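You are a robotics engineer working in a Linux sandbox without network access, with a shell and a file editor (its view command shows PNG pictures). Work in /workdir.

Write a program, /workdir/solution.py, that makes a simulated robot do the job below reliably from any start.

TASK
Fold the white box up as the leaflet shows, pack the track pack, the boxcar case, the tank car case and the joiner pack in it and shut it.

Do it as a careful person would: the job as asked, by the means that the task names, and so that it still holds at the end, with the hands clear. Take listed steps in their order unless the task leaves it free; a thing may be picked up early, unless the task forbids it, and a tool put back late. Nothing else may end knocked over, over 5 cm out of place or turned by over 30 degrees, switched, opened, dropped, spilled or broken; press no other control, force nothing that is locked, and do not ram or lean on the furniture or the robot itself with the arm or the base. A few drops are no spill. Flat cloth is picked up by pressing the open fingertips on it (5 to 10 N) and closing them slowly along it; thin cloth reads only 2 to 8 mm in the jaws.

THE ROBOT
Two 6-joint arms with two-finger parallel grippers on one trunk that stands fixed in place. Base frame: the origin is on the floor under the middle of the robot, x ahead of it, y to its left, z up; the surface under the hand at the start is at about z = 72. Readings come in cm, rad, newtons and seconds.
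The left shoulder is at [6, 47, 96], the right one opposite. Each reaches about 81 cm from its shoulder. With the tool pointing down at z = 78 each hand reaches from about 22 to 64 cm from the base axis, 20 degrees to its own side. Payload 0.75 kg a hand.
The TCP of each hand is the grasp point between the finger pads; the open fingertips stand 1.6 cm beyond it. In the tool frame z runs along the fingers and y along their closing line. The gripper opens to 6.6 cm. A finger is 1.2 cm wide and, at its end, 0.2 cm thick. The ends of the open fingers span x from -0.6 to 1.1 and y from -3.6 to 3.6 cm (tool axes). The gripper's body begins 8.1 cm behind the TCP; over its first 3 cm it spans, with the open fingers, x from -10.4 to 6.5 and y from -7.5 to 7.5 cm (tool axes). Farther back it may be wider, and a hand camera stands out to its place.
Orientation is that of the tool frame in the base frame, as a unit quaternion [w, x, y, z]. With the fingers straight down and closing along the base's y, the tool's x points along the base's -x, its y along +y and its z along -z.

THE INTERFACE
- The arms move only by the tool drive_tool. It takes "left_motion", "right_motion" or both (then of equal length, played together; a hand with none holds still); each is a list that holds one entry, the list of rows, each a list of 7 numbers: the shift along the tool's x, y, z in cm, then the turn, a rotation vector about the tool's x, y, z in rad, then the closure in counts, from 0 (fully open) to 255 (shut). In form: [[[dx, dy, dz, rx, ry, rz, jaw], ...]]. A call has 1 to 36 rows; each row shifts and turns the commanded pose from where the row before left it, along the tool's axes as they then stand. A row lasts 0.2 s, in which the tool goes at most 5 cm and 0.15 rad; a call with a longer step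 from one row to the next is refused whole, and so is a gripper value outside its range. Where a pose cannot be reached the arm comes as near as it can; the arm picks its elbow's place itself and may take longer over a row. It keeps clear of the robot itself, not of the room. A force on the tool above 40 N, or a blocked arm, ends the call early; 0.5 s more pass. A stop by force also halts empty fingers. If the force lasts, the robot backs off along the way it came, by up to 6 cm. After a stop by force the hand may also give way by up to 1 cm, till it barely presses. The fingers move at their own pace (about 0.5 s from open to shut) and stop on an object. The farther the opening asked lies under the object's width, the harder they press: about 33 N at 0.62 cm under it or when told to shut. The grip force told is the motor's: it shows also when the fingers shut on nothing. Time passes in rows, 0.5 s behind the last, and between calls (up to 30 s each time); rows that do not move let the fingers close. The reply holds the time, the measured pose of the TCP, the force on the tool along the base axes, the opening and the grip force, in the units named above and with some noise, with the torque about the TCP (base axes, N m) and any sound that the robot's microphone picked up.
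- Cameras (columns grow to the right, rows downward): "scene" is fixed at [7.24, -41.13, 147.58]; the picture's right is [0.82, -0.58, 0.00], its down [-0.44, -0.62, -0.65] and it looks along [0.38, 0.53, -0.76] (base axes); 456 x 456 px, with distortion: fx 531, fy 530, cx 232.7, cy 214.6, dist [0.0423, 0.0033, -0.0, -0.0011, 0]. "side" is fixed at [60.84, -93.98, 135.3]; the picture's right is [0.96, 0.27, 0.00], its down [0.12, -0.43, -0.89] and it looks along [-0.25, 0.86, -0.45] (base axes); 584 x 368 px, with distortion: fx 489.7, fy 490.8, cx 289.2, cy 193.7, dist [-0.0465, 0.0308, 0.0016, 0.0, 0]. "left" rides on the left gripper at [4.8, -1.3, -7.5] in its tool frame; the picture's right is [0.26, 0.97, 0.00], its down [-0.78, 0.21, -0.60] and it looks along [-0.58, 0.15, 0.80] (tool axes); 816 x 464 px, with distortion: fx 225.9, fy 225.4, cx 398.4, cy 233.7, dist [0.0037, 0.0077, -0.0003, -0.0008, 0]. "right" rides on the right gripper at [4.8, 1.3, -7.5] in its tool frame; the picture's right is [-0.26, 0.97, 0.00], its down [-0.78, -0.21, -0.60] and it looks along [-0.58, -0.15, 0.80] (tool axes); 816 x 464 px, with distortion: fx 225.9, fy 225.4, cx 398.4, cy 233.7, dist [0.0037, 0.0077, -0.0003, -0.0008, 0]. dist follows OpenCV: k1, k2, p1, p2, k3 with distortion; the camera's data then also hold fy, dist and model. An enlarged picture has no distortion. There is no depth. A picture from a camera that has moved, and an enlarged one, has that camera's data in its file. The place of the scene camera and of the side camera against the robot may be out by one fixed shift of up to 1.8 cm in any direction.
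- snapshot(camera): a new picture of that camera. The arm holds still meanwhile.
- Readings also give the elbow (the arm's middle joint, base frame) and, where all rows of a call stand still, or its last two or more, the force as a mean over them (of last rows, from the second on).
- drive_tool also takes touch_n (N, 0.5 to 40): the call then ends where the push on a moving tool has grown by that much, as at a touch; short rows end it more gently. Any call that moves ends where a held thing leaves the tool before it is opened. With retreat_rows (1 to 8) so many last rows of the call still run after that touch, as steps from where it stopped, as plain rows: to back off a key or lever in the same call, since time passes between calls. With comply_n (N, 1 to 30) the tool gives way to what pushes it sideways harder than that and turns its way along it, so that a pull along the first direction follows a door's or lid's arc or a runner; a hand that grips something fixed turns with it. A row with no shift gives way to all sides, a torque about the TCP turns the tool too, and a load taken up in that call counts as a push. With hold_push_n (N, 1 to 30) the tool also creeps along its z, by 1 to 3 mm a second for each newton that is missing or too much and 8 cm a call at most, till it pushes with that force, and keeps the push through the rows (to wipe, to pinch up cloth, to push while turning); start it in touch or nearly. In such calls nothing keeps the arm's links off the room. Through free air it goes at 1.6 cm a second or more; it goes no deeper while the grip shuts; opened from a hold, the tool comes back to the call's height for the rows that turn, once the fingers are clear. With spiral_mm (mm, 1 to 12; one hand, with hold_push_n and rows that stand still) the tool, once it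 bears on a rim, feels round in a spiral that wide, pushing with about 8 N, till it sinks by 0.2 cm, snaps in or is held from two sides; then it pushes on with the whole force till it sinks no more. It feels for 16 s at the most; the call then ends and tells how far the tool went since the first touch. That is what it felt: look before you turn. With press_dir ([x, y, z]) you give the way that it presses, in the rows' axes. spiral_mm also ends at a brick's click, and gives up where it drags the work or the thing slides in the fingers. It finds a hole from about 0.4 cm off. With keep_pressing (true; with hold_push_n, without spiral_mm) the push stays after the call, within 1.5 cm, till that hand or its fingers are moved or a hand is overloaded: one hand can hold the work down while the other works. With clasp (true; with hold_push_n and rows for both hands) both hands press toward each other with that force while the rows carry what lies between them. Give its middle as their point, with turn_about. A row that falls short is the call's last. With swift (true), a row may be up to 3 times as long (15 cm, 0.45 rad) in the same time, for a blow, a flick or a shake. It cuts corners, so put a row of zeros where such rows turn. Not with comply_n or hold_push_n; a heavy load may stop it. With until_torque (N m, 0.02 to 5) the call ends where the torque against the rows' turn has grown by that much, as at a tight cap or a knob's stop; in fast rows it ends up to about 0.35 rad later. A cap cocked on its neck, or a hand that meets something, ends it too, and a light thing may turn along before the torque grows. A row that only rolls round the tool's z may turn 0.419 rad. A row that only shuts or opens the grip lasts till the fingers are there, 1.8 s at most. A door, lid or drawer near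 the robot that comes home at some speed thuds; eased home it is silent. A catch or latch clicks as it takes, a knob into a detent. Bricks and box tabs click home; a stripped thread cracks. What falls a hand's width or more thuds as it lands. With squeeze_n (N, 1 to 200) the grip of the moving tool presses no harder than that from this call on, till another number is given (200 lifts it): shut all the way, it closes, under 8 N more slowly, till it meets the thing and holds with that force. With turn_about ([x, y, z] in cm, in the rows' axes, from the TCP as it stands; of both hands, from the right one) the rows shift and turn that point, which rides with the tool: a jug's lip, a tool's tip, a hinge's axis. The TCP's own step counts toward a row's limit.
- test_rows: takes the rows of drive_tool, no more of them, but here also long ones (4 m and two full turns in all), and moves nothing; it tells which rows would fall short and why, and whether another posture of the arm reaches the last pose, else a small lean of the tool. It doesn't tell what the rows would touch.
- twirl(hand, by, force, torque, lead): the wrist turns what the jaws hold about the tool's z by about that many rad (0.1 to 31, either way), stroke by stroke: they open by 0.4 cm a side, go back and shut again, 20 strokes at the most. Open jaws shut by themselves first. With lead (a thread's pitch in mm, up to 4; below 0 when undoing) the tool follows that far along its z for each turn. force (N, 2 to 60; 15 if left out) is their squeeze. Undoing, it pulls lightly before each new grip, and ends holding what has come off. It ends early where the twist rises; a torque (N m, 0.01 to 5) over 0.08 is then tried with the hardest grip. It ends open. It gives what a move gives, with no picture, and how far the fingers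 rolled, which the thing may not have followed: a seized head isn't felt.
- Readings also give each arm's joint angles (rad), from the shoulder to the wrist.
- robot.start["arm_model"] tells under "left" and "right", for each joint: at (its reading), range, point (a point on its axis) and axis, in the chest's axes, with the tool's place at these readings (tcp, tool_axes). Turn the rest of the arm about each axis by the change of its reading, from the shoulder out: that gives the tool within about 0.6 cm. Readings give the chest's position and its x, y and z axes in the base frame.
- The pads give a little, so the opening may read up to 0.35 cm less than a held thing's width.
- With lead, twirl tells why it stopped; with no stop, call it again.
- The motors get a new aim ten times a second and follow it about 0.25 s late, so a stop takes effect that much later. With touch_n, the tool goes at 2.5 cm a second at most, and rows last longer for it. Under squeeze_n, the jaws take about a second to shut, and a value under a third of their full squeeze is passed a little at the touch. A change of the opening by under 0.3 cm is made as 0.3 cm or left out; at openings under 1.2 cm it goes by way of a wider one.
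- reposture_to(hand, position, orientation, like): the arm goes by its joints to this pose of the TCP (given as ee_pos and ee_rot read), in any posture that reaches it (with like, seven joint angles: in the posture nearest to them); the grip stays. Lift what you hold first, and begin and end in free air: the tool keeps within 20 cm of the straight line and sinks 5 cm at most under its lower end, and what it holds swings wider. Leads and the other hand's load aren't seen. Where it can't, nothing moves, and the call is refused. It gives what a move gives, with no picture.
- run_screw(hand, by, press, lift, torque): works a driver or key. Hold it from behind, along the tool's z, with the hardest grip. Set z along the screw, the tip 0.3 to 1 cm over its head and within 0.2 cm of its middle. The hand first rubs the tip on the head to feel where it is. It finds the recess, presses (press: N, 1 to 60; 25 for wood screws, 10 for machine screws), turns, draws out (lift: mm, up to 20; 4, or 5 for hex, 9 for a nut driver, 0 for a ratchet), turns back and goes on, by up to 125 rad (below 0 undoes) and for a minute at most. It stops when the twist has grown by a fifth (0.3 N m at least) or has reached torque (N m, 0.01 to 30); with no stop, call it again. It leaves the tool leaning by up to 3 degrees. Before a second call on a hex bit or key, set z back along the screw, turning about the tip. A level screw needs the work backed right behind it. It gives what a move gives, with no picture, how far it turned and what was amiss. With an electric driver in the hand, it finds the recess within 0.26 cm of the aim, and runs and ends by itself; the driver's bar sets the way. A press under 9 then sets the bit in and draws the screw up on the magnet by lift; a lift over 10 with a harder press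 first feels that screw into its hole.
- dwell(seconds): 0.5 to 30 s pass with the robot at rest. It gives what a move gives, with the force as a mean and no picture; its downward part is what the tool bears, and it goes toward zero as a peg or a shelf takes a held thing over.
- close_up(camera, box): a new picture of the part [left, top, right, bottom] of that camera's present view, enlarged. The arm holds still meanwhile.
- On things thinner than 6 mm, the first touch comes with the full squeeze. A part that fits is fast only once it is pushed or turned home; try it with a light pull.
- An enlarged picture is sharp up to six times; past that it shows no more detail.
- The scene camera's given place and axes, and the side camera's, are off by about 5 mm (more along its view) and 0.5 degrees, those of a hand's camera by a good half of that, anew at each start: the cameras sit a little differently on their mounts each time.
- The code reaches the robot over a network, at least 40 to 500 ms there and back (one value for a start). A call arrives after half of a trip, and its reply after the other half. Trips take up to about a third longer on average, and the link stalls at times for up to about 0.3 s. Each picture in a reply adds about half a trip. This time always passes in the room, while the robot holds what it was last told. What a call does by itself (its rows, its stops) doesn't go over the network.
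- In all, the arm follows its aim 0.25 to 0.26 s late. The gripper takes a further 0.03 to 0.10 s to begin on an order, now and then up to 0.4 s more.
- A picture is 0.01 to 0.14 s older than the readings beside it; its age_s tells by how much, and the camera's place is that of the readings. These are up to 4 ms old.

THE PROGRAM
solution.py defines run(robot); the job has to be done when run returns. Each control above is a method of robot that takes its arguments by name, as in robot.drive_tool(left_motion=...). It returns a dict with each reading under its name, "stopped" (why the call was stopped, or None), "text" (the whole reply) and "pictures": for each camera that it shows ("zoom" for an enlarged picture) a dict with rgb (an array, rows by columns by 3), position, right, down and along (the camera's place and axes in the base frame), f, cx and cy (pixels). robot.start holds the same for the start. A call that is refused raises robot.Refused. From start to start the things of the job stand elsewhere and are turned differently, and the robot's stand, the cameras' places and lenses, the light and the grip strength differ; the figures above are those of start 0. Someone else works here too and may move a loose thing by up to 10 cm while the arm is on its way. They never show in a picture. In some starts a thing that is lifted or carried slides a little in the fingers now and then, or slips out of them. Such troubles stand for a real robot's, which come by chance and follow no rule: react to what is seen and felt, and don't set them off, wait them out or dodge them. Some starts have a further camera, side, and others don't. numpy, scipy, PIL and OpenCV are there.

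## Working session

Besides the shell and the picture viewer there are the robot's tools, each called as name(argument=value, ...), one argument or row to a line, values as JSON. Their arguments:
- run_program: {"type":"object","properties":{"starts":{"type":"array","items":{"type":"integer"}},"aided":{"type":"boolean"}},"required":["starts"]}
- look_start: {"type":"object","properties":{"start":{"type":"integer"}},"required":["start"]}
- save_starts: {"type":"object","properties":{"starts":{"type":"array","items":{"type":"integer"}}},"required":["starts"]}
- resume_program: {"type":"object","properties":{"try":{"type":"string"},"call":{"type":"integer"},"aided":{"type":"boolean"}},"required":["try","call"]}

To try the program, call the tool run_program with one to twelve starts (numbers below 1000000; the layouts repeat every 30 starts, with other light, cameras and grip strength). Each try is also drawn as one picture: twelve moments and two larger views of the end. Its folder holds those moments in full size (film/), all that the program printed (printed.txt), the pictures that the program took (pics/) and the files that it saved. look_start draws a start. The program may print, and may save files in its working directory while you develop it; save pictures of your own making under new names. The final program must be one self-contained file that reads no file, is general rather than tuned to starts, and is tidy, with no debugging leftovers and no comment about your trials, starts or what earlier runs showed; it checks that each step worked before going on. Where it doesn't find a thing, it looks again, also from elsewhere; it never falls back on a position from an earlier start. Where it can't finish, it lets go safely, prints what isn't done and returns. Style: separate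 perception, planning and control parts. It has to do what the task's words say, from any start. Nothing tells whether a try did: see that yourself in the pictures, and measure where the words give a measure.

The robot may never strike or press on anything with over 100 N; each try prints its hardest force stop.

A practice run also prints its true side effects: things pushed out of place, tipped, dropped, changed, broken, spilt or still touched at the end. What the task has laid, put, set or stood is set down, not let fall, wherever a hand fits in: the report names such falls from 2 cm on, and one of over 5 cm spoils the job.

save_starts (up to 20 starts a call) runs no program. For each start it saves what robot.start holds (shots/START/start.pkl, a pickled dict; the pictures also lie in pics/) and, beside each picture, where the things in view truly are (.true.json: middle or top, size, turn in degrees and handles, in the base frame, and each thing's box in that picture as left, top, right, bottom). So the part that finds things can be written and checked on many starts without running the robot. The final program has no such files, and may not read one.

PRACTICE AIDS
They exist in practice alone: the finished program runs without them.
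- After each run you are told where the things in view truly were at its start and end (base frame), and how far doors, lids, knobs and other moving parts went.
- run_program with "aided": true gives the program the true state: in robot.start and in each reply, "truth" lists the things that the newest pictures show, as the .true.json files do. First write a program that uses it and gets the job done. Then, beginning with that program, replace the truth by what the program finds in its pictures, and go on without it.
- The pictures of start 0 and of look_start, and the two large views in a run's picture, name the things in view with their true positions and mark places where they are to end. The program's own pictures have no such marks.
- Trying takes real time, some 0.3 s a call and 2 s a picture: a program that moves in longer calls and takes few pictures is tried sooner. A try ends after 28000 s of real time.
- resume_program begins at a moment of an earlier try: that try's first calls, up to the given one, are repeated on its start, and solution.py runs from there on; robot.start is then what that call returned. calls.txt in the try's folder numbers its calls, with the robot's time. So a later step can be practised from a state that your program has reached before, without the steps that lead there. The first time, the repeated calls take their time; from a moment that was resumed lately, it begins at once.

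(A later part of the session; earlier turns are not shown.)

run_program(
  starts=[15,0,20,9,24,13,7,18],
  aided=true,
)

```text
start 15: the program ran to its end; ended at 2247 s after 888 calls; force stops 0; side effects: none; picture: runs/063_start15/film.png
truly, at the start (base frame, cm): white box middle [36.1, 13.2, 72.1], turned 12.0 degrees; track pack middle [42.5, -18.4, 73.5], turned -91.0 degrees; white box inside top [36.1, 13.4, 72.2], turned 12.0 degrees; boxcar case middle [28.5, -17.6, 73.6], turned -90.0 degrees; tank car case middle [35.5, -18.0, 73.6], turned -97.0 degrees; joiner pack middle [49.4, -18.8, 73.6], turned -99.0 degrees; packing board middle [39.0, -18.2, 72.3], turned -93.0 degrees; white box front wall middle [38.4, 2.4, 72.1], turned to -0.0 degrees (shut 90.0, open 0.0); white box left side middle [24.6, 10.9, 72.1], turned to -0.0 degrees (shut 90.0, open 0.0); white box wall top middle [38.9, -0.4, 72.1], turned to -0.0 degrees (shut 90.0, open 0.0); white box left front ear middle [26.9, 0.0, 72.1], turned to -0.0 degrees (shut 90.0, open 0.0); white box back wall middle [33.8, 24.1, 72.1], turned to -0.0 degrees (shut 90.0, open 0.0); white box right side middle [47.6, 15.6, 72.1], turned to -0.0 degrees (shut 90.0, open 0.0); white box inner wall middle [39.5, -3.1, 72.1], turned to 0.0 degrees (shut 90.0, open 0.0); white box left back ear middle [22.4, 21.6, 72.1], turned to 0.0 degrees (shut 90.0, open 0.0); white box right front ear middle [49.8, 4.7, 72.1], turned to -0.0 degrees (shut 90.0, open 0.0)
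truly, at the end (base frame, cm): white box middle [38.2, 1.3, 72.1], turned -10.0 degrees; track pack middle [33.6, 2.2, 73.1], turned -98.0 degrees; white box inside top [38.3, 1.4, 72.2], turned -10.0 degrees; boxcar case middle [38.3, -0.9, 73.2], turned -101.0 degrees; tank car case middle [43.6, -1.8, 73.2], turned 82.0 degrees; joiner pack middle [41.2, 4.9, 73.2], turned -10.0 degrees; white box wall top middle [36.8, -6.8, 77.3], turned to 87.7 degrees (shut 90.0, open 0.0); white box lid middle [38.3, 1.9, 77.2], turned to 93.2 degrees (shut 90.0, open 0.0); white box left front ear middle [30.7, -5.7, 74.7], turned to 89.6 degrees (shut 90.0, open 0.0); white box left lid wing middle [29.9, 3.0, 75.1], turned to 97.1 degrees (shut 90.0, open 0.0); white box left side middle [29.2, 2.9, 74.7], turned to 89.3 degrees (shut 90.0, open 0.0); white box lid flap middle [36.9, -6.2, 74.8], turned to 86.7 degrees (shut 90.0, open 0.0); white box inner wall middle [36.9, -6.5, 74.8], turned to 91.5 degrees (shut 90.0, open 0.0); white box front wall middle [36.8, -7.0, 74.7], turned to 89.5 degrees (shut 90.0, open 0.0); white box right front ear middle [42.9, -7.9, 74.7], turned to 89.6 degrees (shut 90.0, open 0.0); white box left back ear middle [33.4, 10.5, 74.7], turned to 89.6 degrees (shut 90.0, open 0.0)
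truly, parts that move: white box front wall turns from 90 (shut) to 0 (open) degrees: -0 at the start, -3.5 to 90.5 on the way, 89.5 at the end; white box left side turns from 90 (shut) to 0 (open) degrees: -0 at the start, -0 to 153.9 on the way, 89.3 at the end; white box wall top turns from 90 (shut) to 0 (open) degrees: -0 at the start, -0.3 to 102.7 on the way, 87.7 at the end; white box left front ear turns from 90 (shut) to 0 (open) degrees: -0 at the start, -50.3 to 157.6 on the way, 89.6 at the end; white box back wall turns from 90 (shut) to 0 (open) degrees: -0 at the start, -1.3 to 90.5 on the way, 87.8 at the end; white box right side turns from 90 (shut) to 0 (open) degrees: -0 at the start, -0 to 154.3 on the way, 90.1 at the end; white box inner wall turns from 90 (shut) to 0 (open) degrees: 0 at the start, -0.1 to 107 on the way, 91.5 at the end; white box left back ear turns from 90 (shut) to 0 (open) degrees: 0 at the start, -50.2 to 157.8 on the way, 89.6 at the end
undone []

start 0: the program ran to its end; ended at 2362 s after 918 calls; force stops 4, the hardest at 44 N; side effects: none; picture: runs/063_start0/film.png
truly, at the start (base frame, cm): white box middle [40.9, 17.2, 72.1], turned -7.0 degrees; track pack middle [47.3, -13.9, 73.5], turned -94.0 degrees; white box inside top [40.9, 17.3, 72.2], turned -7.0 degrees; boxcar case middle [33.3, -12.4, 73.6], turned -93.0 degrees; tank car case middle [40.3, -13.2, 73.6], turned -100.0 degrees; joiner pack middle [54.2, -14.7, 73.6], turned -102.0 degrees; packing board middle [43.8, -13.5, 72.3], turned -96.0 degrees; white box left front ear middle [27.9, 7.5, 72.1], turned to -0.0 degrees (shut 90.0, open 0.0); white box left side middle [29.2, 18.6, 72.1], turned to 0.0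 degrees (shut 90.0, open 0.0); white box front wall middle [39.5, 6.2, 72.1], turned to -0.0 degrees (shut 90.0, open 0.0); white box wall top middle [39.2, 3.3, 72.1], turned to -0.0 degrees (shut 90.0, open 0.0); white box inner wall middle [38.9, 0.6, 72.1], turned to -0.0 degrees (shut 90.0, open 0.0); white box left back ear middle [30.6, 29.5, 72.1], turned to 0.0 degrees (shut 90.0, open 0.0); white box back wall middle [42.2, 28.1, 72.1], turned to -0.0 degrees (shut 90.0, open 0.0); white box right front ear middle [51.1, 4.7, 72.1], turned to -0.0 degrees (shut 90.0, open 0.0); white box right side middle [52.5, 15.8, 72.1], turned to 0.0 degrees (shut 90.0, open 0.0)
truly, at the end (base frame, cm): white box middle [32.5, 5.7, 72.1], turned -5.0 degrees; track pack middle [27.6, 5.8, 73.1], turned -96.0 degrees; white box inside top [32.5, 5.8, 72.2], turned -5.0 degrees; boxcar case middle [32.4, 3.6, 73.2], turned -96.0 degrees; tank car case middle [38.0, 3.4, 73.2], turned 92.0 degrees; joiner pack middle [35.1, 9.3, 73.2], turned -4.0 degrees; white box wall top middle [31.8, -2.5, 77.3], turned to 89.0 degrees (shut 90.0, open 0.0); white box lid middle [32.5, 6.1, 77.0], turned to 92.7 degrees (shut 90.0, open 0.0); white box left lid wing middle [24.1, 6.5, 75.0], turned to 99.6 degrees (shut 90.0, open 0.0); white box left side middle [23.4, 6.5, 74.7], turned to 89.4 degrees (shut 90.0, open 0.0); white box left front ear middle [25.6, -2.0, 74.7], turned to 89.6 degrees (shut 90.0, open 0.0); white box inner wall middle [31.8, -2.2, 74.7], turned to 90.2 degrees (shut 90.0, open 0.0); white box lid flap middle [31.8, -2.0, 74.6], turned to 87.5 degrees (shut 90.0, open 0.0); white box front wall middle [31.8, -2.8, 74.7], turned to 89.5 degrees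 (shut 90.0, open 0.0); white box left back ear middle [26.9, 14.4, 74.7], turned to 90.0 degrees (shut 90.0, open 0.0); white box back wall middle [33.2, 14.2, 74.7], turned to 89.3 degrees (shut 90.0, open 0.0)
truly, parts that move: white box left front ear turns from 90 (shut) to 0 (open) degrees: -0 at the start, -31.7 to 155.9 on the way, 89.6 at the end; white box left side turns from 90 (shut) to 0 (open) degrees: 0 at the start, 0 to 150.2 on the way, 89.4 at the end; white box front wall turns from 90 (shut) to 0 (open) degrees: -0 at the start, -4.5 to 90.5 on the way, 89.5 at the end; white box wall top turns from 90 (shut) to 0 (open) degrees: -0 at the start, -0.2 to 102 on the way, 89 at the end; white box inner wall turns from 90 (shut) to 0 (open) degrees: -0 at the start, -0.1 to 105.3 on the way, 90.2 at the end; white box left back ear turns from 90 (shut) to 0 (open) degrees: 0 at the start, -31.6 to 154.7 on the way, 90 at the end; white box back wall turns from 90 (shut) to 0 (open) degrees: -0 at the start, -1.2 to 90.5 on the way, 89.3 at the end; white box right front ear turns from 90 (shut) to 0 (open) degrees: -0 at the start, -22.4 to 154.6 on the way, 89.6 at the end
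Trying to raise the side walls: stopped in row 3 (left hand): the force on the tool passed its limit at 40 N (the readings are from after the stop); the commanded pose is now the measured one
Trying to raise the side walls: stopped in row 2 (left hand): the force on the tool passed its limit at 40 N (the readings are from after the stop); the commanded pose is now the measured one
Trying to crease the wings and the tuck flap: stopped in row 2 (left hand): the force on the tool passed its limit at 41 N (the readings are from after the stop); the commanded pose is now the measured one
Trying to crease the wings and the tuck flap: stopped in row 2 (left hand): the force on the tool passed its limit at 44 N (the readings are from after the stop); the commanded pose is now the measured one
undone []

start 20: the program ran to its end; ended at 2537 s after 906 calls; force stops 1, the hardest at 40 N; side effects: none; picture: runs/063_start20/film.png
truly, at the start (base frame, cm): white box middle [50.6, 23.8, 72.1], turned 6.0 degrees; track pack middle [49.8, -6.3, 73.5], turned 72.0 degrees; white box inside top [50.6, 24.0, 72.2], turned 6.0 degrees; boxcar case middle [63.0, -11.1, 73.6], turned 73.0 degrees; tank car case middle [56.4, -8.7, 73.6], turned 66.0 degrees; joiner pack middle [43.3, -3.8, 73.6], turned 64.0 degrees; white box left side middle [39.0, 22.6, 72.1], turned to 0.0 degrees (shut 90.0, open 0.0); packing board middle [53.1, -7.5, 72.3], turned 70.0 degrees; white box left front ear middle [40.2, 11.5, 72.1], turned to -0.0 degrees (shut 90.0, open 0.0); white box left back ear middle [37.9, 33.6, 72.1], turned to 0.0 degrees (shut 90.0, open 0.0); white box inner wall middle [52.4, 7.2, 72.1], turned to -0.0 degrees (shut 90.0, open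 0.0); white box front wall middle [51.8, 12.8, 72.1], turned to -0.0 degrees (shut 90.0, open 0.0); white box back wall middle [49.5, 34.9, 72.1], turned to -0.0 degrees (shut 90.0, open 0.0); white box wall top middle [52.1, 10.0, 72.1], turned to -0.0 degrees (shut 90.0, open 0.0); white box left lid wing middle [37.6, 44.7, 72.1], turned to 0.0 degrees (shut 90.0, open 0.0); white box right side middle [62.3, 25.1, 72.1], turned to 0.0 degrees (shut 90.0, open 0.0)
truly, at the end (base frame, cm): white box middle [31.7, 12.7, 72.1], turned -6.0 degrees; track pack middle [26.9, 13.2, 73.1], turned 85.0 degrees; white box inside top [31.8, 12.8, 72.2], turned -6.0 degrees; boxcar case middle [32.3, 10.2, 73.2], turned 81.0 degrees; tank car case middle [36.8, 10.0, 73.2], turned 87.0 degrees; joiner pack middle [34.6, 16.4, 73.2], turned 174.0 degrees; white box wall top middle [30.8, 4.5, 77.3], turned to 88.8 degrees (shut 90.0, open 0.0); white box lid middle [31.8, 13.3, 77.1], turned to 93.3 degrees (shut 90.0, open 0.0); white box left lid wing middle [23.3, 13.8, 75.1], turned to 97.0 degrees (shut 90.0, open 0.0); white box left front ear middle [24.7, 5.2, 74.7], turned to 89.6 degrees (shut 90.0, open 0.0); white box left side middle [22.7, 13.7, 74.7], turned to 89.5 degrees (shut 90.0, open 0.0); white box lid flap middle [30.9, 5.1, 74.8], turned to 86.6 degrees (shut 90.0, open 0.0); white box inner wall middle [30.9, 4.8, 74.8], turned to 90.4 degrees (shut 90.0, open 0.0); white box front wall middle [30.8, 4.3, 74.7], turned to 89.5 degrees (shut 90.0, open 0.0); white box left back ear middle [26.3, 21.6, 74.7], turned to 90.2 degrees (shut 90.0, open 0.0); white box right front ear middle [37.0, 3.8, 74.7], turned to 89.6 degrees (shut 90.0, open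 0.0)
truly, parts that move: white box left side turns from 90 (shut) to 0 (open) degrees: 0 at the start, 0 to 153.3 on the way, 89.5 at the end; white box left front ear turns from 90 (shut) to 0 (open) degrees: -0 at the start, -44.9 to 156.9 on the way, 89.6 at the end; white box left back ear turns from 90 (shut) to 0 (open) degrees: 0 at the start, -44.8 to 156.2 on the way, 90.2 at the end; white box inner wall turns from 90 (shut) to 0 (open) degrees: -0 at the start, -0.1 to 93.9 on the way, 90.4 at the end; white box front wall turns from 90 (shut) to 0 (open) degrees: -0 at the start, -1.8 to 90.5 on the way, 89.5 at the end; white box back wall turns from 90 (shut) to 0 (open) degrees: -0 at the start, -1.3 to 90.5 on the way, 87.8 at the end; white box wall top turns from 90 (shut) to 0 (open) degrees: -0 at the start, -0.4 to 102.5 on the way, 88.8 at the end; white box left lid wing turns from 90 (shut) to 0 (open) degrees: 0 at the start, 0 to 165 on the way, 97 at the end
Trying to crease the wings and the tuck flap: a pose was out of reach
Trying to crease the wings and the tuck flap: stopped in row 2 (left hand): the force on the tool passed its limit at 40 N (the readings are from after the stop); the commanded pose is now the measured one
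undone []

start 9: the program ran to its end; ended at 2417 s after 934 calls; force stops 3, the hardest at 42 N; side effects: none; picture: runs/063_start9/film.png
truly, at the start (base frame, cm): white box middle [39.1, 21.7, 72.1], turned -8.0 degrees; track pack middle [46.0, -11.3, 73.5], turned -92.0 degrees; white box inside top [39.1, 21.8, 72.2], turned -8.0 degrees; boxcar case middle [32.0, -10.3, 73.6], turned -91.0 degrees; tank car case middle [39.0, -10.8, 73.6], turned -98.0 degrees; joiner pack middle [53.0, -11.8, 73.6], turned -100.0 degrees; packing board middle [42.5, -11.1, 72.3], turned -94.0 degrees; white box left front ear middle [26.0, 12.3, 72.1], turned to -0.0 degrees (shut 90.0, open 0.0); white box front wall middle [37.6, 10.7, 72.1], turned to -0.0 degrees (shut 90.0, open 0.0); white box wall top middle [37.2, 7.9, 72.1], turned to -0.0 degrees (shut 90.0, open 0.0); white box left side middle [27.5, 23.3, 72.1], turned to 0.0 degrees (shut 90.0, open 0.0); white box inner wall middle [36.8, 5.2, 72.1], turned to -0.0 degrees (shut 90.0, open 0.0); white box right front ear middle [49.1, 9.0, 72.1], turned to -0.0 degrees (shut 90.0, open 0.0); white box left back ear middle [29.1, 34.2, 72.1], turned to 0.0 degrees (shut 90.0, open 0.0); white box right side middle [50.7, 20.1, 72.1], turned to 0.0 degrees (shut 90.0, open 0.0); white box back wall middle [40.7, 32.7, 72.1], turned to -0.0 degrees (shut 90.0, open 0.0)
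truly, at the end (base frame, cm): white box middle [31.9, 10.0, 72.1], turned -1.0 degrees; track pack middle [27.3, 10.5, 73.1], turned -91.0 degrees; white box inside top [31.9, 10.1, 72.2], turned -1.0 degrees; boxcar case middle [33.0, 7.0, 73.2], turned -96.0 degrees; tank car case middle [37.8, 8.0, 73.2], turned 94.0 degrees; joiner pack middle [34.2, 14.0, 73.2], turned -1.0 degrees; white box lid middle [31.9, 10.5, 77.0], turned to 94.3 degrees (shut 90.0, open 0.0); white box left lid wing middle [23.4, 10.4, 74.9], turned to 95.8 degrees (shut 90.0, open 0.0); white box left side middle [22.8, 10.1, 74.7], turned to 89.5 degrees (shut 90.0, open 0.0); white box wall top middle [31.8, 1.7, 77.3], turned to 88.8 degrees (shut 90.0, open 0.0); white box left front ear middle [25.6, 1.8, 74.7], turned to 89.6 degrees (shut 90.0, open 0.0); white box left back ear middle [25.7, 18.3, 74.7], turned to 89.6 degrees (shut 90.0, open 0.0); white box inner wall middle [31.8, 2.0, 74.8], turned to 90.4 degrees (shut 90.0, open 0.0); white box lid flap middle [31.8, 2.4, 74.5], turned to 85.6 degrees (shut 90.0, open 0.0); white box front wall middle [31.8, 1.5, 74.7], turned to 89.5 degrees (shut 90.0, open 0.0); white box back wall middle [32.0, 18.5, 74.7], turned to 87.8 degrees (shut 90.0, open 0.0)
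truly, parts that move: white box left front ear turns from 90 (shut) to 0 (open) degrees: -0 at the start, -30.3 to 156 on the way, 89.6 at the end; white box front wall turns from 90 (shut) to 0 (open) degrees: -0 at the start, -4.9 to 90.5 on the way, 89.5 at the end; white box wall top turns from 90 (shut) to 0 (open) degrees: -0 at the start, -0.2 to 102.5 on the way, 88.8 at the end; white box left side turns from 90 (shut) to 0 (open) degrees: 0 at the start, 0 to 149.6 on the way, 89.5 at the end; white box inner wall turns from 90 (shut) to 0 (open) degrees: -0 at the start, -0.1 to 95.8 on the way, 90.4 at the end; white box right front ear turns from 90 (shut) to 0 (open) degrees: -0 at the start, -17.9 to 155.4 on the way, 89.6 at the end; white box left back ear turns from 90 (shut) to 0 (open) degrees: 0 at the start, -30.2 to 157.3 on the way, 89.6 at the end; white box right side turns from 90 (shut) to 0 (open) degrees: 0 at the start, 0 to 145.5 on the way, 89.8 at the end
Trying to raise the side walls: stopped in row 1 (left hand): the force on the tool passed its limit at 40 N (the readings are from after the stop); the commanded pose is now the measured one
Trying to raise the side walls: stopped in row 6 (left hand): the force on the tool passed its limit at 40 N (the readings are from after the stop); the commanded pose is now the measured one
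Trying to fold the ears in: a pose was out of reach
Trying to crease the wings and the tuck flap: stopped in row 2 (left hand): the force on the tool passed its limit at 42 N (the readings are from after the stop); the commanded pose is now the measured one
undone []

start 24: the program ran to its end; ended at 2888 s after 1136 calls; force stops 1, the hardest at 40 N; side effects: none; picture: runs/063_start24/film.png
truly, at the start (base frame, cm): white box middle [42.0, 7.1, 72.1], turned 14.0 degrees; track pack middle [50.9, -25.9, 73.5], turned 99.0 degrees; white box inside top [42.0, 7.2, 72.2], turned 14.0 degrees; boxcar case middle [64.8, -24.1, 73.6], turned 100.0 degrees; tank car case middle [57.9, -25.0, 73.6], turned 93.0 degrees; joiner pack middle [44.0, -26.9, 73.6], turned 91.0 degrees; white box left side middle [30.6, 4.4, 72.1], turned to 0.0 degrees (shut 90.0, open 0.0); white box left front ear middle [33.2, -6.5, 72.1], turned to -0.0 degrees (shut 90.0, open 0.0); white box front wall middle [44.6, -3.7, 72.1], turned to -0.0 degrees (shut 90.0, open 0.0); white box left back ear middle [28.1, 15.1, 72.1], turned to 0.0 degrees (shut 90.0, open 0.0); white box wall top middle [45.2, -6.4, 72.1], turned to -0.0 degrees (shut 90.0, open 0.0); white box back wall middle [39.4, 17.9, 72.1], turned to -0.0 degrees (shut 90.0, open 0.0); white box inner wall middle [45.9, -9.1, 72.1], turned to -0.0 degrees (shut 90.0, open 0.0); white box right side middle [53.4, 9.8, 72.1], turned to 0.0 degrees (shut 90.0, open 0.0); packing board middle [54.4, -25.5, 72.3], turned 97.0 degrees; white box right front ear middle [55.9, -1.0, 72.1], turned to -0.0 degrees (shut 90.0, open 0.0)
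truly, at the end (base frame, cm): white box middle [36.8, 1.6, 72.1], turned -15.0 degrees; track pack middle [32.2, 2.8, 73.1], turned 77.0 degrees; white box inside top [36.8, 1.7, 72.2], turned -15.0 degrees; boxcar case middle [36.4, -1.8, 73.2], turned 71.0 degrees; tank car case middle [42.1, -1.8, 73.2], turned 79.0 degrees; joiner pack middle [40.1, 4.7, 73.2], turned -15.0 degrees; white box left back ear middle [32.8, 11.2, 74.7], turned to 89.6 degrees (shut 90.0, open 0.0); white box back wall middle [39.0, 9.8, 74.7], turned to 88.6 degrees (shut 90.0, open 0.0); white box lid middle [36.9, 2.1, 77.0], turned to 93.6 degrees (shut 90.0, open 0.0); white box right back ear middle [45.0, 7.9, 74.7], turned to 89.5 degrees (shut 90.0, open 0.0); white box left lid wing middle [28.7, 3.9, 75.0], turned to 99.8 degrees (shut 90.0, open 0.0); white box left side middle [28.0, 3.9, 74.7], turned to 89.7 degrees (shut 90.0, open 0.0); white box right lid wing middle [45.1, -0.4, 74.9], turned to 95.4 degrees (shut 90.0, open 0.0); white box wall top middle [34.6, -6.4, 77.3], turned to 87.5 degrees (shut 90.0, open 0.0); white box right side middle [45.6, -0.8, 74.7], turned to 89.4 degrees (shut 90.0, open 0.0); white box left front ear middle [28.6, -4.8, 74.7], turned to 89.6 degrees (shut 90.0, open 0.0)
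truly, parts that move: white box left side turns from 90 (shut) to 0 (open) degrees: 0 at the start, 0 to 166.6 on the way, 89.7 at the end; white box left front ear turns from 90 (shut) to 0 (open) degrees: -0 at the start, -81.9 to 157.8 on the way, 89.6 at the end; white box front wall turns from 90 (shut) to 0 (open) degrees: -0 at the start, -1.1 to 90.5 on the way, 89.5 at the end; white box left back ear turns from 90 (shut) to 0 (open) degrees: 0 at the start, -82 to 156.2 on the way, 89.6 at the end; white box wall top turns from 90 (shut) to 0 (open) degrees: -0 at the start, -0.2 to 101.8 on the way, 87.5 at the end; white box back wall turns from 90 (shut) to 0 (open) degrees: -0 at the start, -1.7 to 90.5 on the way, 88.6 at the end; white box inner wall turns from 90 (shut) to 0 (open) degrees: -0 at the start, -0.2 to 105.4 on the way, 91.7 at the end; white box right side turns from 90 (shut) to 0 (open) degrees: 0 at the start, 0 to 150.6 on the way, 89.4 at the end
Trying to raise the side walls: stopped in row 3 (left hand): the force on the tool passed its limit at 40 N (the readings are from after the stop); the commanded pose is now the measured one
undone []

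start 13: the program ran to its end; ended at 2714 s after 916 calls; force stops 0; side effects: none; picture: runs/063_start13/film.png
truly, at the start (base frame, cm): white box middle [48.8, 28.7, 72.1], turned -4.0 degrees; track pack middle [48.5, -7.9, 73.5], turned 70.0 degrees; white box inside top [48.8, 28.8, 72.2], turned -4.0 degrees; boxcar case middle [61.4, -13.3, 73.6], turned 71.0 degrees; tank car case middle [54.9, -10.6, 73.6], turned 64.0 degrees; joiner pack middle [42.0, -5.3, 73.6], turned 62.0 degrees; packing board middle [51.7, -9.3, 72.3], turned 68.0 degrees; white box left front ear middle [36.4, 18.4, 72.1], turned to -0.0 degrees (shut 90.0, open 0.0); white box left side middle [37.1, 29.5, 72.1], turned to -0.0 degrees (shut 90.0, open 0.0); white box front wall middle [48.0, 17.6, 72.1], turned to -0.0 degrees (shut 90.0, open 0.0); white box wall top middle [47.8, 14.8, 72.1], turned to -0.0 degrees (shut 90.0, open 0.0); white box inner wall middle [47.6, 12.0, 72.1], turned to 0.0 degrees (shut 90.0, open 0.0); white box left back ear middle [38.0, 40.4, 72.1], turned to 0.0 degrees (shut 90.0, open 0.0); white box back wall middle [49.6, 39.7, 72.1], turned to -0.0 degrees (shut 90.0, open 0.0); white box right front ear middle [59.7, 16.7, 72.1], turned to -0.0 degrees (shut 90.0, open 0.0); white box right side middle [60.5, 27.8, 72.1], turned to -0.0 degrees (shut 90.0, open 0.0)
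truly, at the end (base frame, cm): white box middle [35.3, 12.5, 72.1], turned -11.0 degrees; track pack middle [30.6, 13.8, 73.1], turned 78.0 degrees; white box inside top [35.3, 12.6, 72.2], turned -11.0 degrees; boxcar case middle [35.6, 9.8, 73.2], turned 72.0 degrees; tank car case middle [40.9, 9.3, 73.2], turned 89.0 degrees; joiner pack middle [38.5, 15.5, 73.2], turned 171.0 degrees; white box wall top middle [33.7, 4.4, 77.3], turned to 87.6 degrees (shut 90.0, open 0.0); white box front wall middle [33.7, 4.2, 74.7], turned to 89.5 degrees (shut 90.0, open 0.0); white box inner wall middle [33.8, 4.7, 74.8], turned to 91.6 degrees (shut 90.0, open 0.0); white box lid flap middle [33.8, 5.0, 74.8], turned to 86.6 degrees (shut 90.0, open 0.0); white box right front ear middle [39.8, 3.2, 74.7], turned to 89.6 degrees (shut 90.0, open 0.0); white box left front ear middle [27.6, 5.6, 74.7], turned to 89.6 degrees (shut 90.0, open 0.0); white box lid middle [35.4, 13.0, 77.1], turned to 93.3 degrees (shut 90.0, open 0.0); white box right lid wing middle [43.9, 11.1, 75.1], turned to 90.3 degrees (shut 90.0, open 0.0); white box right side middle [44.2, 10.8, 74.7], turned to 89.7 degrees (shut 90.0, open 0.0); white box left lid wing middle [27.0, 14.3, 75.1], turned to 97.4 degrees (shut 90.0, open 0.0)
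truly, parts that move: white box left front ear turns from 90 (shut) to 0 (open) degrees: -0 at the start, -51.6 to 156.5 on the way, 89.6 at the end; white box left side turns from 90 (shut) to 0 (open) degrees: -0 at the start, -0 to 154.4 on the way, 89.4 at the end; white box front wall turns from 90 (shut) to 0 (open) degrees: -0 at the start, -3.4 to 90.5 on the way, 89.5 at the end; white box wall top turns from 90 (shut) to 0 (open) degrees: -0 at the start, -0.3 to 101.1 on the way, 87.6 at the end; white box inner wall turns from 90 (shut) to 0 (open) degrees: 0 at the start, -0.2 to 105.5 on the way, 91.6 at the end; white box left back ear turns from 90 (shut) to 0 (open) degrees: 0 at the start, -52 to 154.2 on the way, 89.5 at the end; white box back wall turns from 90 (shut) to 0 (open) degrees: -0 at the start, -1.8 to 90.5 on the way, 87.8 at the end; white box right front ear turns from 90 (shut) to 0 (open) degrees: -0 at the start, -39.5 to 156 on the way, 89.6 at the end
undone []

start 7: the program ran to its end; ended at 1380 s after 318 calls; force stops 2, the hardest at 46 N; side effects: swap box right dust is still touched; picture: runs/063_start7/film.png
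truly, at the start (base frame, cm): white box middle [42.2, 20.7, 72.1], turned -16.0 degrees; track pack middle [39.8, -16.4, 73.5], turned 85.0 degrees; white box inside top [42.3, 20.8, 72.2], turned -16.0 degrees; boxcar case middle [53.7, -18.0, 73.6], turned 86.0 degrees; tank car case middle [46.8, -17.2, 73.6], turned 79.0 degrees; joiner pack middle [32.9, -15.5, 73.6], turned 77.0 degrees; white box front wall middle [39.2, 10.1, 72.1], turned to -0.0 degrees (shut 90.0, open 0.0); white box wall top middle [38.4, 7.3, 72.1], turned to -0.0 degrees (shut 90.0, open 0.0); white box inner wall middle [37.7, 4.7, 72.1], turned to -0.0 degrees (shut 90.0, open 0.0); packing board middle [43.3, -16.8, 72.3], turned 83.0 degrees; white box left front ear middle [28.0, 13.2, 72.1], turned to -0.0 degrees (shut 90.0, open 0.0); white box right front ear middle [50.4, 6.8, 72.1], turned to -0.0 degrees (shut 90.0, open 0.0); white box left side middle [31.0, 23.9, 72.1], turned to 0.0 degrees (shut 90.0, open 0.0); white box right side middle [53.5, 17.5, 72.1], turned to 0.0 degrees (shut 90.0, open 0.0); white box back wall middle [45.2, 31.4, 72.1], turned to -0.0 degrees (shut 90.0, open 0.0); white box left back ear middle [34.0, 34.5, 72.1], turned to 0.0 degrees (shut 90.0, open 0.0)
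truly, at the end (base frame, cm): white box middle [29.3, 32.2, 77.4], turned 178.0 degrees; track pack middle [39.8, -16.4, 73.5], turned 85.0 degrees; white box inside top [29.4, 32.1, 77.5], turned 178.0 degrees; boxcar case middle [53.7, -18.0, 73.6], turned 86.0 degrees; tank car case middle [46.8, -17.2, 73.6], turned 79.0 degrees; joiner pack middle [32.9, -15.5, 73.6], turned 77.0 degrees; white box right front ear middle [21.3, 43.1, 85.1], turned to -23.6 degrees (shut 90.0, open 0.0); white box right side middle [21.7, 32.2, 83.9], turned to 77.7 degrees (shut 90.0, open 0.0); white box front wall middle [29.7, 43.1, 77.5], turned to -20.7 degrees (shut 90.0, open 0.0); white box wall top middle [29.4, 45.9, 76.8], turned to 1.6 degrees (shut 90.0, open 0.0); white box inner wall middle [29.2, 48.6, 76.3], turned to 1.5 degrees (shut 90.0, open 0.0); white box left front ear middle [39.6, 42.8, 76.6], turned to 0.9 degrees (shut 90.0, open 0.0); white box right back ear middle [20.0, 21.5, 83.3], turned to -22.5 degrees (shut 90.0, open 0.0); white box left side middle [38.9, 31.7, 75.7], turned to 84.0 degrees (shut 90.0, open 0.0); white box back wall middle [28.8, 21.2, 77.0], turned to 11.3 degrees (shut 90.0, open 0.0); white box left back ear middle [38.4, 20.8, 74.6], turned to -7.5 degrees (shut 90.0, open 0.0)
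truly, parts that move: white box front wall turns from 90 (shut) to 0 (open) degrees: -0 at the start, -25.2 to 0.8 on the way, -20.7 at the end; white box wall top turns from 90 (shut) to 0 (open) degrees: -0 at the start, -3.9 to 2.2 on the way, 1.6 at the end; white box inner wall turns from 90 (shut) to 0 (open) degrees: -0 at the start, -0.1 to 2 on the way, 1.5 at the end; white box left front ear turns from 90 (shut) to 0 (open) degrees: -0 at the start, -20.3 to 13.5 on the way, 0.9 at the end; white box right front ear turns from 90 (shut) to 0 (open) degrees: -0 at the start, -43.8 to 0.3 on the way, -23.6 at the end; white box left side turns from 90 (shut) to 0 (open) degrees: 0 at the start, 0 to 146.4 on the way, 84 at the end; white box right side turns from 90 (shut) to 0 (open) degrees: 0 at the start, 0 to 152.7 on the way, 77.7 at the end; white box back wall turns from 90 (shut) to 0 (open) degrees: -0 at the start, -2.8 to 11.7 on the way, 11.3 at the end
Trying to raise the side walls: stopped in row 13 (left hand): the force on the tool passed its limit at 40 N (the readings are from after the stop); the commanded pose is now the measured one
Trying to raise the side walls: a pose was out of reach
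Trying to raise the side walls: stopped in row 2 (left hand): the force on the tool passed its limit at 46 N (the readings are from after the stop); the commanded pose is now the measured one
Trying to fold the ears in: the box is no longer where it was
Trying to fold the ears in: there is no room for the next step
Trying to fold the ears in: there is no room for the next step
Trying to fold the ears in: there is no room for the next step
Trying to fold the ears in: there is no room for the next step
Trying to fold the ears in: there is no room for the next step
undone ['fold the ears in', 'latch the front wall', 'crease the wings and the tuck flap', 'raise the back wall', 'pack the box', 'shut the lid']

start 18: the program ran to its end; ended at 2751 s after 1035 calls; force stops 0; side effects: none; picture: runs/063_start18/film.png
truly, at the start (base frame, cm): white box middle [39.0, 25.4, 72.1], turned 4.0 degrees; track pack middle [40.3, -6.0, 73.5], turned -57.0 degrees; white box inside top [39.0, 25.5, 72.2], turned 4.0 degrees; boxcar case middle [28.3, -13.2, 73.6], turned -56.0 degrees; tank car case middle [34.3, -9.6, 73.6], turned -63.0 degrees; joiner pack middle [46.3, -2.4, 73.6], turned -65.0 degrees; packing board middle [37.3, -7.8, 72.3], turned -59.0 degrees; white box left side middle [27.3, 24.7, 72.1], turned to 0.0 degrees (shut 90.0, open 0.0); white box front wall middle [39.7, 14.4, 72.1], turned to -0.0 degrees (shut 90.0, open 0.0); white box left front ear middle [28.1, 13.6, 72.1], turned to -0.0 degrees (shut 90.0, open 0.0); white box wall top middle [39.9, 11.5, 72.1], turned to -0.0 degrees (shut 90.0, open 0.0); white box inner wall middle [40.1, 8.8, 72.1], turned to -0.0 degrees (shut 90.0, open 0.0); white box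 back wall middle [38.3, 36.5, 72.1], turned to -0.0 degrees (shut 90.0, open 0.0); white box left back ear middle [26.7, 35.7, 72.1], turned to 0.0 degrees (shut 90.0, open 0.0); white box right side middle [50.7, 26.1, 72.1], turned to 0.0 degrees (shut 90.0, open 0.0); white box right front ear middle [51.4, 15.0, 72.1], turned to -0.0 degrees (shut 90.0, open 0.0)
truly, at the end (base frame, cm): white box middle [29.3, 13.8, 72.1], turned 0.0 degrees; track pack middle [24.6, 13.6, 73.1], turned -92.0 degrees; white box inside top [29.3, 13.9, 72.2], turned 0.0 degrees; boxcar case middle [29.9, 11.6, 73.2], turned -93.0 degrees; tank car case middle [34.9, 11.7, 73.2], turned 89.0 degrees; joiner pack middle [31.7, 17.9, 73.2], turned 1.0 degrees; white box left back ear middle [22.9, 22.0, 74.7], turned to 89.6 degrees (shut 90.0, open 0.0); white box back wall middle [29.3, 22.3, 74.7], turned to 87.8 degrees (shut 90.0, open 0.0); white box lid middle [29.3, 14.3, 77.0], turned to 94.1 degrees (shut 90.0, open 0.0); white box left lid wing middle [20.8, 14.0, 75.0], turned to 95.6 degrees (shut 90.0, open 0.0); white box right back ear middle [35.6, 22.0, 74.7], turned to 89.5 degrees (shut 90.0, open 0.0); white box left side middle [20.2, 13.7, 74.7], turned to 89.5 degrees (shut 90.0, open 0.0); white box right lid wing middle [37.7, 14.0, 75.0], turned to 99.7 degrees (shut 90.0, open 0.0); white box wall top middle [29.3, 5.5, 77.3], turned to 88.2 degrees (shut 90.0, open 0.0); white box right side middle [38.4, 13.8, 74.7], turned to 90.2 degrees (shut 90.0, open 0.0); white box left front ear middle [23.2, 5.5, 74.7], turned to 89.6 degrees (shut 90.0, open 0.0)
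truly, parts that move: white box left side turns from 90 (shut) to 0 (open) degrees: 0 at the start, 0 to 154.2 on the way, 89.5 at the end; white box front wall turns from 90 (shut) to 0 (open) degrees: -0 at the start, -2.9 to 90.5 on the way, 89.5 at the end; white box left front ear turns from 90 (shut) to 0 (open) degrees: -0 at the start, -42.4 to 157.5 on the way, 89.6 at the end; white box wall top turns from 90 (shut) to 0 (open) degrees: -0 at the start, -0.2 to 101.6 on the way, 88.2 at the end; white box inner wall turns from 90 (shut) to 0 (open) degrees: -0 at the start, -0 to 103.1 on the way, 91 at the end; white box back wall turns from 90 (shut) to 0 (open) degrees: -0 at the start, -1.6 to 90.5 on the way, 87.8 at the end; white box left back ear turns from 90 (shut) to 0 (open) degrees: 0 at the start, -42.4 to 155.3 on the way, 89.6 at the end; white box right side turns from 90 (shut) to 0 (open) degrees: 0 at the start, 0 to 153.1 on the way, 90.2 at the end
undone []
```

```bash
cd /workdir; cp -r dev/f dev/f_063; for s in 15 0 20 9 24 13 7 18; do echo "== $s obs $(grep -c ' obs ' runs/063_start$s/diag.txt) lifts $(grep -c ' lift ' runs/063_start$s/diag.txt) shifts $(grep -c ' shift ' runs/063_start$s/diag.txt)"; grep -E "BAD|FAIL|TROUBLE|trouble|Trace|Error|\{" runs/063_start$s/diag.txt | grep -v survey | cut -c1-230; done
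```

```text
== 15 obs 49 lifts 9 shifts 5
#489 t1306 obs 25 l 2 cpu1  x 41.0(+0.2) y 8.5(-0.1) yaw -4.3(+0.2) rlw 30.1(+5.6) {'lbe': (91, 86)} 
#661 t1712 obs 38 l 2 cpu2  x 42.1(+0.0) y 7.5(-0.2) yaw -6.3(+0.4) lf 30.5(-2.3) {'rlw': (100, 106)} 
#674 t1744 obs 39 l 2 cpu2  x 42.1(-0.0) y 7.5(-0.2) yaw -6.3(+0.4) lf 50.6(-4.0) {'rbe': (90, 86), 'rlw': (100, 106)} 
#722 t1899 obs 42 l 2 cpu1  x 42.1(+0.0) y 7.4(-0.1) yaw -6.3(+0.2) {'bw': (38, 33), 'l': (9, 14)} 
#737 t1931 obs 43 l 2 cpu1  x 38.5(+0.1) y 1.9(-0.1) yaw -10.3(+0.5) {'bw': (37, 32), 'l': (9, 14)} 
#760 t1979 obs 44 r 2 cpu1  x 38.5(-0.0) y 2.0(-0.2) yaw -10.3(+0.4) {'l': (9, 13)} 
#788 t2037 obs 45 r 2 cpu1  x 38.8(+0.1) y 1.8(-0.1) yaw -9.3(+0.5) {'l': (8, 13)} 
#888 t2247 obs 48 l 2 cpu4  x 38.6(+0.1) y 2.0(-0.0) yaw -9.3(+0.3) bw 87.8(-1.2) l 93.2(+2.1) {'lf': (87, 51)} 
== 0 obs 51 lifts 7 shifts 4
#104 t384 TROUBLE stopped in row 3 (left hand): the force on the tool passed its limit at 40 N (the readings are from after the stop); the commanded pose is now the measured one ['raise_flap:1727', 'rock:1709']
#172 t553 TROUBLE stopped in row 2 (left hand): the force on the tool passed its limit at 40 N (the readings are from after the stop); the commanded pose is now the measured one ['raise_flap:1727', 'rock:1699']
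#429 t1228 obs 22 l 2 cpu1  x 37.4(+0.1) y 10.4(-0.1) yaw -4.2(-0.5) {'lbe': (89, 85), 'rlw': (4, 0)} 
#446 t1267 obs 23 l 2 cpu1  x 37.6(+0.1) y 10.4(-0.1) yaw -4.2(-0.5) rlw 12.2(-4.9) {'lbe': (89, 84)} 
#460 t1307 obs 24 l 2 cpu1  x 37.1(+0.1) y 10.5(+0.1) yaw -4.2(-0.1) rlw 31.3(+0.3) {'lbe': (89, 84)} 
#475 t1352 obs 25 l 2 cpu1  x 37.3(+0.0) y 10.5(+0.1) yaw -4.2(+0.1) rlw 54.8(+0.8) {'lbe': (89, 84)} 
#493 t1406 obs 26 l 2 cpu1  x 37.3(+0.0) y 10.6(+0.1) yaw -4.2(+0.2) rlw 100.1(+1.7) {'lbe': (89, 84)} 
#561 t1552 TROUBLE stopped in row 2 (left hand): the force on the tool passed its limit at 41 N (the readings are from after the stop); the commanded pose is now the measured one ['raise_flap:1727', 'rock:1698']
#596 t1640 TROUBLE stopped in row 2 (left hand): the force on the tool passed its limit at 44 N (the readings are from after the stop); the commanded pose is now the measured one ['raise_flap:1727', 'rock:1698']
#762 t2054 obs 45 l 2 cpu1  x 32.2(+0.1) y 6.0(-0.1) yaw -5.2(+0.1) {'bw': (36, 31), 'l': (9, 14)} 
#790 t2111 obs 46 r 2 cpu1  x 32.3(+0.0) y 6.2(-0.2) yaw -5.2(-0.1) {'bw': (36, 30), 'l': (9, 15)} 
#818 t2159 obs 47 r 2 cpu1  x 32.6(+0.1) y 6.1(-0.1) yaw -4.2(-0.1) {'l': (9, 14)} 
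#846 t2211 obs 48 r 2 cpu1  x 32.6(+0.1) y 6.1(-0.1) yaw -4.2(-0.1) {'l': (9, 14)} 
#873 t2257 obs 49 r 2 cpu1  x 32.5(+0.1) y 6.0(-0.2) yaw -4.2(-0.3) {'bw': (36, 31), 'l': (9, 14)} 
#918 t2362 obs 50 l 2 cpu5  x 32.5(+0.1) y 5.7(+0.0) yaw -5.2(+0.0) bw 89.3(-0.3) l 92.7(+1.0) {'lf': (88, 50)} 
== 20 obs 51 lifts 7 shifts 7
#538 t1631 TROUBLE a pose was out of reach ['raise_flap:1727', 'rock:1709']
#558 t1672 TROUBLE stopped in row 2 (left hand): the force on the tool passed its limit at 40 N (the readings are from after the stop); the commanded pose is now the measured one ['raise_flap:1725', '<genexpr>:1725', 'lift_edge:20
#767 t2224 obs 45 l 2 cpu1  x 32.6(-0.0) y 14.1(-0.2) yaw -4.1(+0.0) {'l': (9, 13)} 
#852 t2402 obs 48 r 2 cpu1  x 32.4(+0.0) y 13.2(-0.2) yaw -6.1(-0.3) {'bw': (36, 32), 'l': (8, 12)} 
#858 t2420 obs 49 r 2 cpu1  x 32.4(+0.1) y 13.2(-0.1) yaw -6.1(-0.3) {'l': (8, 13)} 
#906 t2537 obs 50 l 2 cpu5  x 31.7(+0.2) y 13.0(-0.1) yaw -6.1(-0.1) bw 87.8(-0.6) l 93.3(+4.1) {'lf': (87, 51)} 
== 9 obs 50 lifts 10 shifts 3
#212 t656 TROUBLE stopped in row 1 (left hand): the force on the tool passed its limit at 40 N (the readings are from after the stop); the commanded pose is now the measured one ['raise_flap:1725', '<genexpr>:1725', 'lift_edge:208
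#261 t761 TROUBLE stopped in row 6 (left hand): the force on the tool passed its limit at 40 N (the readings are from after the stop); the commanded pose is now the measured one ['raise_flap:1727', 'rock:1709']
#313 t891 TROUBLE a pose was out of reach ['fold_ears:1763', 'twist:1752']
#534 t1466 TROUBLE stopped in row 2 (left hand): the force on the tool passed its limit at 42 N (the readings are from after the stop); the commanded pose is now the measured one ['raise_flap:1725', '<genexpr>:1725', 'lift_edge:20
#558 t1510 obs 27 l 2 cpu1  x 36.9(+0.1) y 10.7(-0.0) yaw -3.8(-0.2) llw 10.1(-0.3) {'rlw': (100, 104)} 
#696 t1824 obs 38 l 2 cpu1  x 37.2(-0.0) y 9.9(+0.0) yaw -3.8(-0.2) lf 50.7(+0.5) {'rlw': (100, 104)} 
#778 t2059 obs 42 r 2 cpu1  x 29.4(-0.0) y 8.3(-0.2) yaw 0.2(-0.2) {'l': (9, 13)} 
#804 t2111 obs 43 r 2 cpu1  x 29.8(-0.1) y 8.2(-0.3) yaw 1.2(-0.5) {'bw': (37, 33), 'l': (9, 13)} 
#832 t2168 obs 44 r 2 cpu1  x 29.8(-0.1) y 8.2(-0.3) yaw 1.2(-0.5) {'bw': (37, 32), 'l': (9, 14)} 
#844 t2210 obs 45 l 2 cpu1  x 29.8(-0.1) y 8.2(-0.2) yaw 1.2(-0.4) {'bw': (37, 33), 'l': (9, 14)} 
#859 t2246 obs 46 l 2 cpu1  x 32.5(-0.0) y 10.4(-0.2) yaw 0.2(-0.1) {'bw': (37, 32), 'l': (9, 14)} 
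#882 t2296 obs 47 r 2 cpu1  x 32.2(+0.0) y 10.3(-0.3) yaw -0.8(+0.2) {'bw': (36, 31), 'l': (8, 14)} 
#888 t2313 obs 48 r 2 cpu1  x 32.2(-0.0) y 10.3(-0.1) yaw -0.8(+0.2) {'l': (8, 14)} 
#934 t2416 obs 49 l 2 cpu5  x 32.2(+0.1) y 10.3(-0.1) yaw -0.8(+0.2) bw 87.8(-1.2) l 94.3(+3.6) {'lf': (86, 51)} 
== 24 obs 70 lifts 16 shifts 8
#299 t863 TROUBLE stopped in row 3 (left hand): the force on the tool passed its limit at 40 N (the readings are from after the stop); the commanded pose is now the measured one ['raise_flap:1727', 'rock:1709']
#670 t1796 obs 39 l 2 cpu1 BAD x 38.8(+0.0) y 8.2(-0.0) yaw -5.3(+0.3) rlw 9.3(-7.8)  
#1135 t2882 obs 69 l 2 cpu4  x 37.4(-0.1) y 1.9(+0.0) yaw -15.3(+0.4) bw 88.6(-1.6) l 93.6(-0.8) {'lf': (86, 55), 'rlw': (95, 100)} 
== 13 obs 52 lifts 6 shifts 8
#757 t2299 obs 44 l 2 cpu1  x 38.8(-0.0) y 14.2(-0.1) yaw 9.8(+0.7) {'l': (9, 13), 'bw': (38, 34)} 
#772 t2360 obs 45 l 2 cpu1  x 38.8(-0.0) y 14.2(-0.1) yaw 9.8(+0.6) {'l': (9, 14), 'bw': (38, 34)} 
#786 t2400 obs 46 l 2 cpu1  x 38.8(-0.1) y 14.1(-0.1) yaw -20.2(+0.0) {'l': (9, 13)} 
#811 t2454 obs 47 r 2 cpu1  x 38.6(-0.0) y 12.9(-0.1) yaw -20.2(+0.6) {'l': (8, 12)} 
#838 t2510 obs 48 r 2 cpu2  x 37.3(-0.1) y 12.3(-0.2) yaw -13.2(+0.7) {'l': (8, 12)} 
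#871 t2589 obs 50 r 2 cpu1  x 36.5(-0.1) y 12.4(-0.1) yaw -12.2(-0.0) {'l': (8, 12)} 
#915 t2707 obs 51 l 2 cpu4  x 36.0(-0.1) y 12.2(-0.0) yaw -11.2(+0.2) bw 87.8(-1.0) l 93.3(+1.9) {'rlw': (90, 100), 'lf': (87, 54)} 
== 7 obs 16 lifts 2 shifts 2
#92 t347 TROUBLE stopped in row 13 (left hand): the force on the tool passed its limit at 40 N (the readings are from after the stop); the commanded pose is now the measured one ['raise_flap:1727', 'rock:1700']
#143 t491 TROUBLE a pose was out of reach ['raise_flap:1727', 'rock:1709']
#149 t508 obs 4 l 2 cpu1  x 37.2(+0.0) y 23.2(+0.1) yaw -17.7(+0.4) rs 88.7(-0.0) {'rbe': (-25, 0)} 
#221 t671 TROUBLE stopped in row 2 (left hand): the force on the tool passed its limit at 46 N (the readings are from after the stop); the commanded pose is now the measured one ['raise_flap:1727', 'rock:1709']
#234 t750 obs 9 l 6 cpu105 FAIL the box does not look as expected x 27.8(+13.2) y 21.8(-0.3) yaw 6.3(-21.7) ls 85.7(-37.0) {'lfe': (-6, 0), 'lbe': (-6, 0)} tilt 75
#249 t861 obs 10 l 6 cpu99 FAIL the box does not look as expected x 47.3(-19.5) y 21.7(+0.1) yaw 77.3(-71.0) {'lfe': (-8, 0), 'lbe': (-6, 0)} tilt 76
#249 t861 TROUBLE the box is no longer where it was ['fold_ears:1762', 'arrange:1590', 'shift:2086', 'shift:1608', 'pinch:1617', 'approach:2074', 'approach:1579']
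#263 t970 obs 11 l 6 cpu120 FAIL the box does not look as expected x 30.0(+17.3) y 32.8(-11.1) yaw 170.3(-93.0) {'fw': (-16, 0), 'lbe': (-8, 0), 'bw': (10, 0)} tilt 29
#263 t970 TROUBLE there is no room for the next step ['fold_ears:1762', 'arrange:1587', 'site:1105']
#279 t1089 obs 12 l 6 cpu105 FAIL the box does not look as expected x 29.1(+0.9) y 32.5(+0.3) yaw 178.3(-8.0) {'rs': (78, 88), 'fw': (-20, -16), 'lbe': (-8, 0), 'bw': (12, 0)} tilt 27
#279 t1089 TROUBLE there is no room for the next step ['fold_ears:1762', 'arrange:1587', 'site:1105']
#292 t1171 obs 13 l 6 cpu64 FAIL the box does not look as expected x 29.1(+0.0) y 32.5(+0.0) yaw 178.3(+0.0) {'rs': (78, 88), 'fw': (-20, -16), 'lbe': (-8, 0), 'bw': (12, 0)} tilt 26
#292 t1171 TROUBLE there is no room for the next step ['fold_ears:1762', 'arrange:1587', 'site:1105']
#305 t1284 obs 14 l 6 cpu109 FAIL the box does not look as expected x 29.2(-0.1) y 32.5(-0.0) yaw 178.3(+0.0) {'rs': (78, 88), 'fw': (-20, -16), 'lbe': (-8, 0), 'bw': (11, 0)} tilt 26
#305 t1284 TROUBLE there is no room for the next step ['fold_ears:1762', 'arrange:1587', 'site:1105']
#318 t1380 obs 15 l 6 cpu96 FAIL the box does not look as expected x 29.2(+0.0) y 32.5(+0.0) yaw 178.3(+0.0) {'rs': (78, 88), 'fw': (-21, -16), 'lbe': (-8, 0), 'bw': (11, 0)} tilt 26
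#318 t1380 TROUBLE there is no room for the next step ['fold_ears:1762', 'arrange:1587', 'site:1105']
== 18 obs 60 lifts 10 shifts 8
#550 t1531 obs 30 l 2 cpu1 BAD x 30.3(+0.1) y 16.6(-0.3) yaw -33.4(+0.6) llw 10.5(-8.6)  
#778 t2124 TROUBLE the joiner pack is not in the jaws ['stow:1900']
#778 t2124 pack trouble joiner pack the joiner pack is not in the jaws
#783 t2140 obs 48 l 2 cpu1  x 32.5(+0.2) y 14.3(-0.3) yaw 4.6(+0.7) {'l': (8, 14)} 
#801 t2198 TROUBLE the joiner pack is not in the jaws ['stow:1900']
#801 t2198 pack trouble joiner pack the joiner pack is not in the jaws
#806 t2214 obs 49 l 2 cpu1  x 32.5(+0.2) y 14.3(-0.3) yaw 4.6(+0.6) {'l': (8, 14)} 
#829 t2281 obs 50 l 2 cpu1  x 28.1(+0.1) y 12.5(-0.3) yaw -15.4(+0.6) {'l': (8, 13)} 
#855 t2333 obs 51 r 2 cpu1  x 28.1(+0.2) y 12.5(-0.2) yaw -15.4(+0.4) {'l': (8, 12)} 
#925 t2481 obs 54 l 2 cpu1  x 28.4(+0.1) y 12.2(-0.3) yaw -14.4(+0.8) {'l': (8, 12)} 
#940 t2518 obs 55 l 2 cpu1  x 32.4(+0.1) y 16.2(-0.3) yaw -15.4(+0.3) {'l': (8, 12)} 
#1034 t2744 obs 59 l 2 cpu5  x 29.2(+0.2) y 14.3(-0.2) yaw -0.4(+0.8) bw 87.8(-0.2) l 94.1(+1.7) {'lf': (86, 55)} 
```

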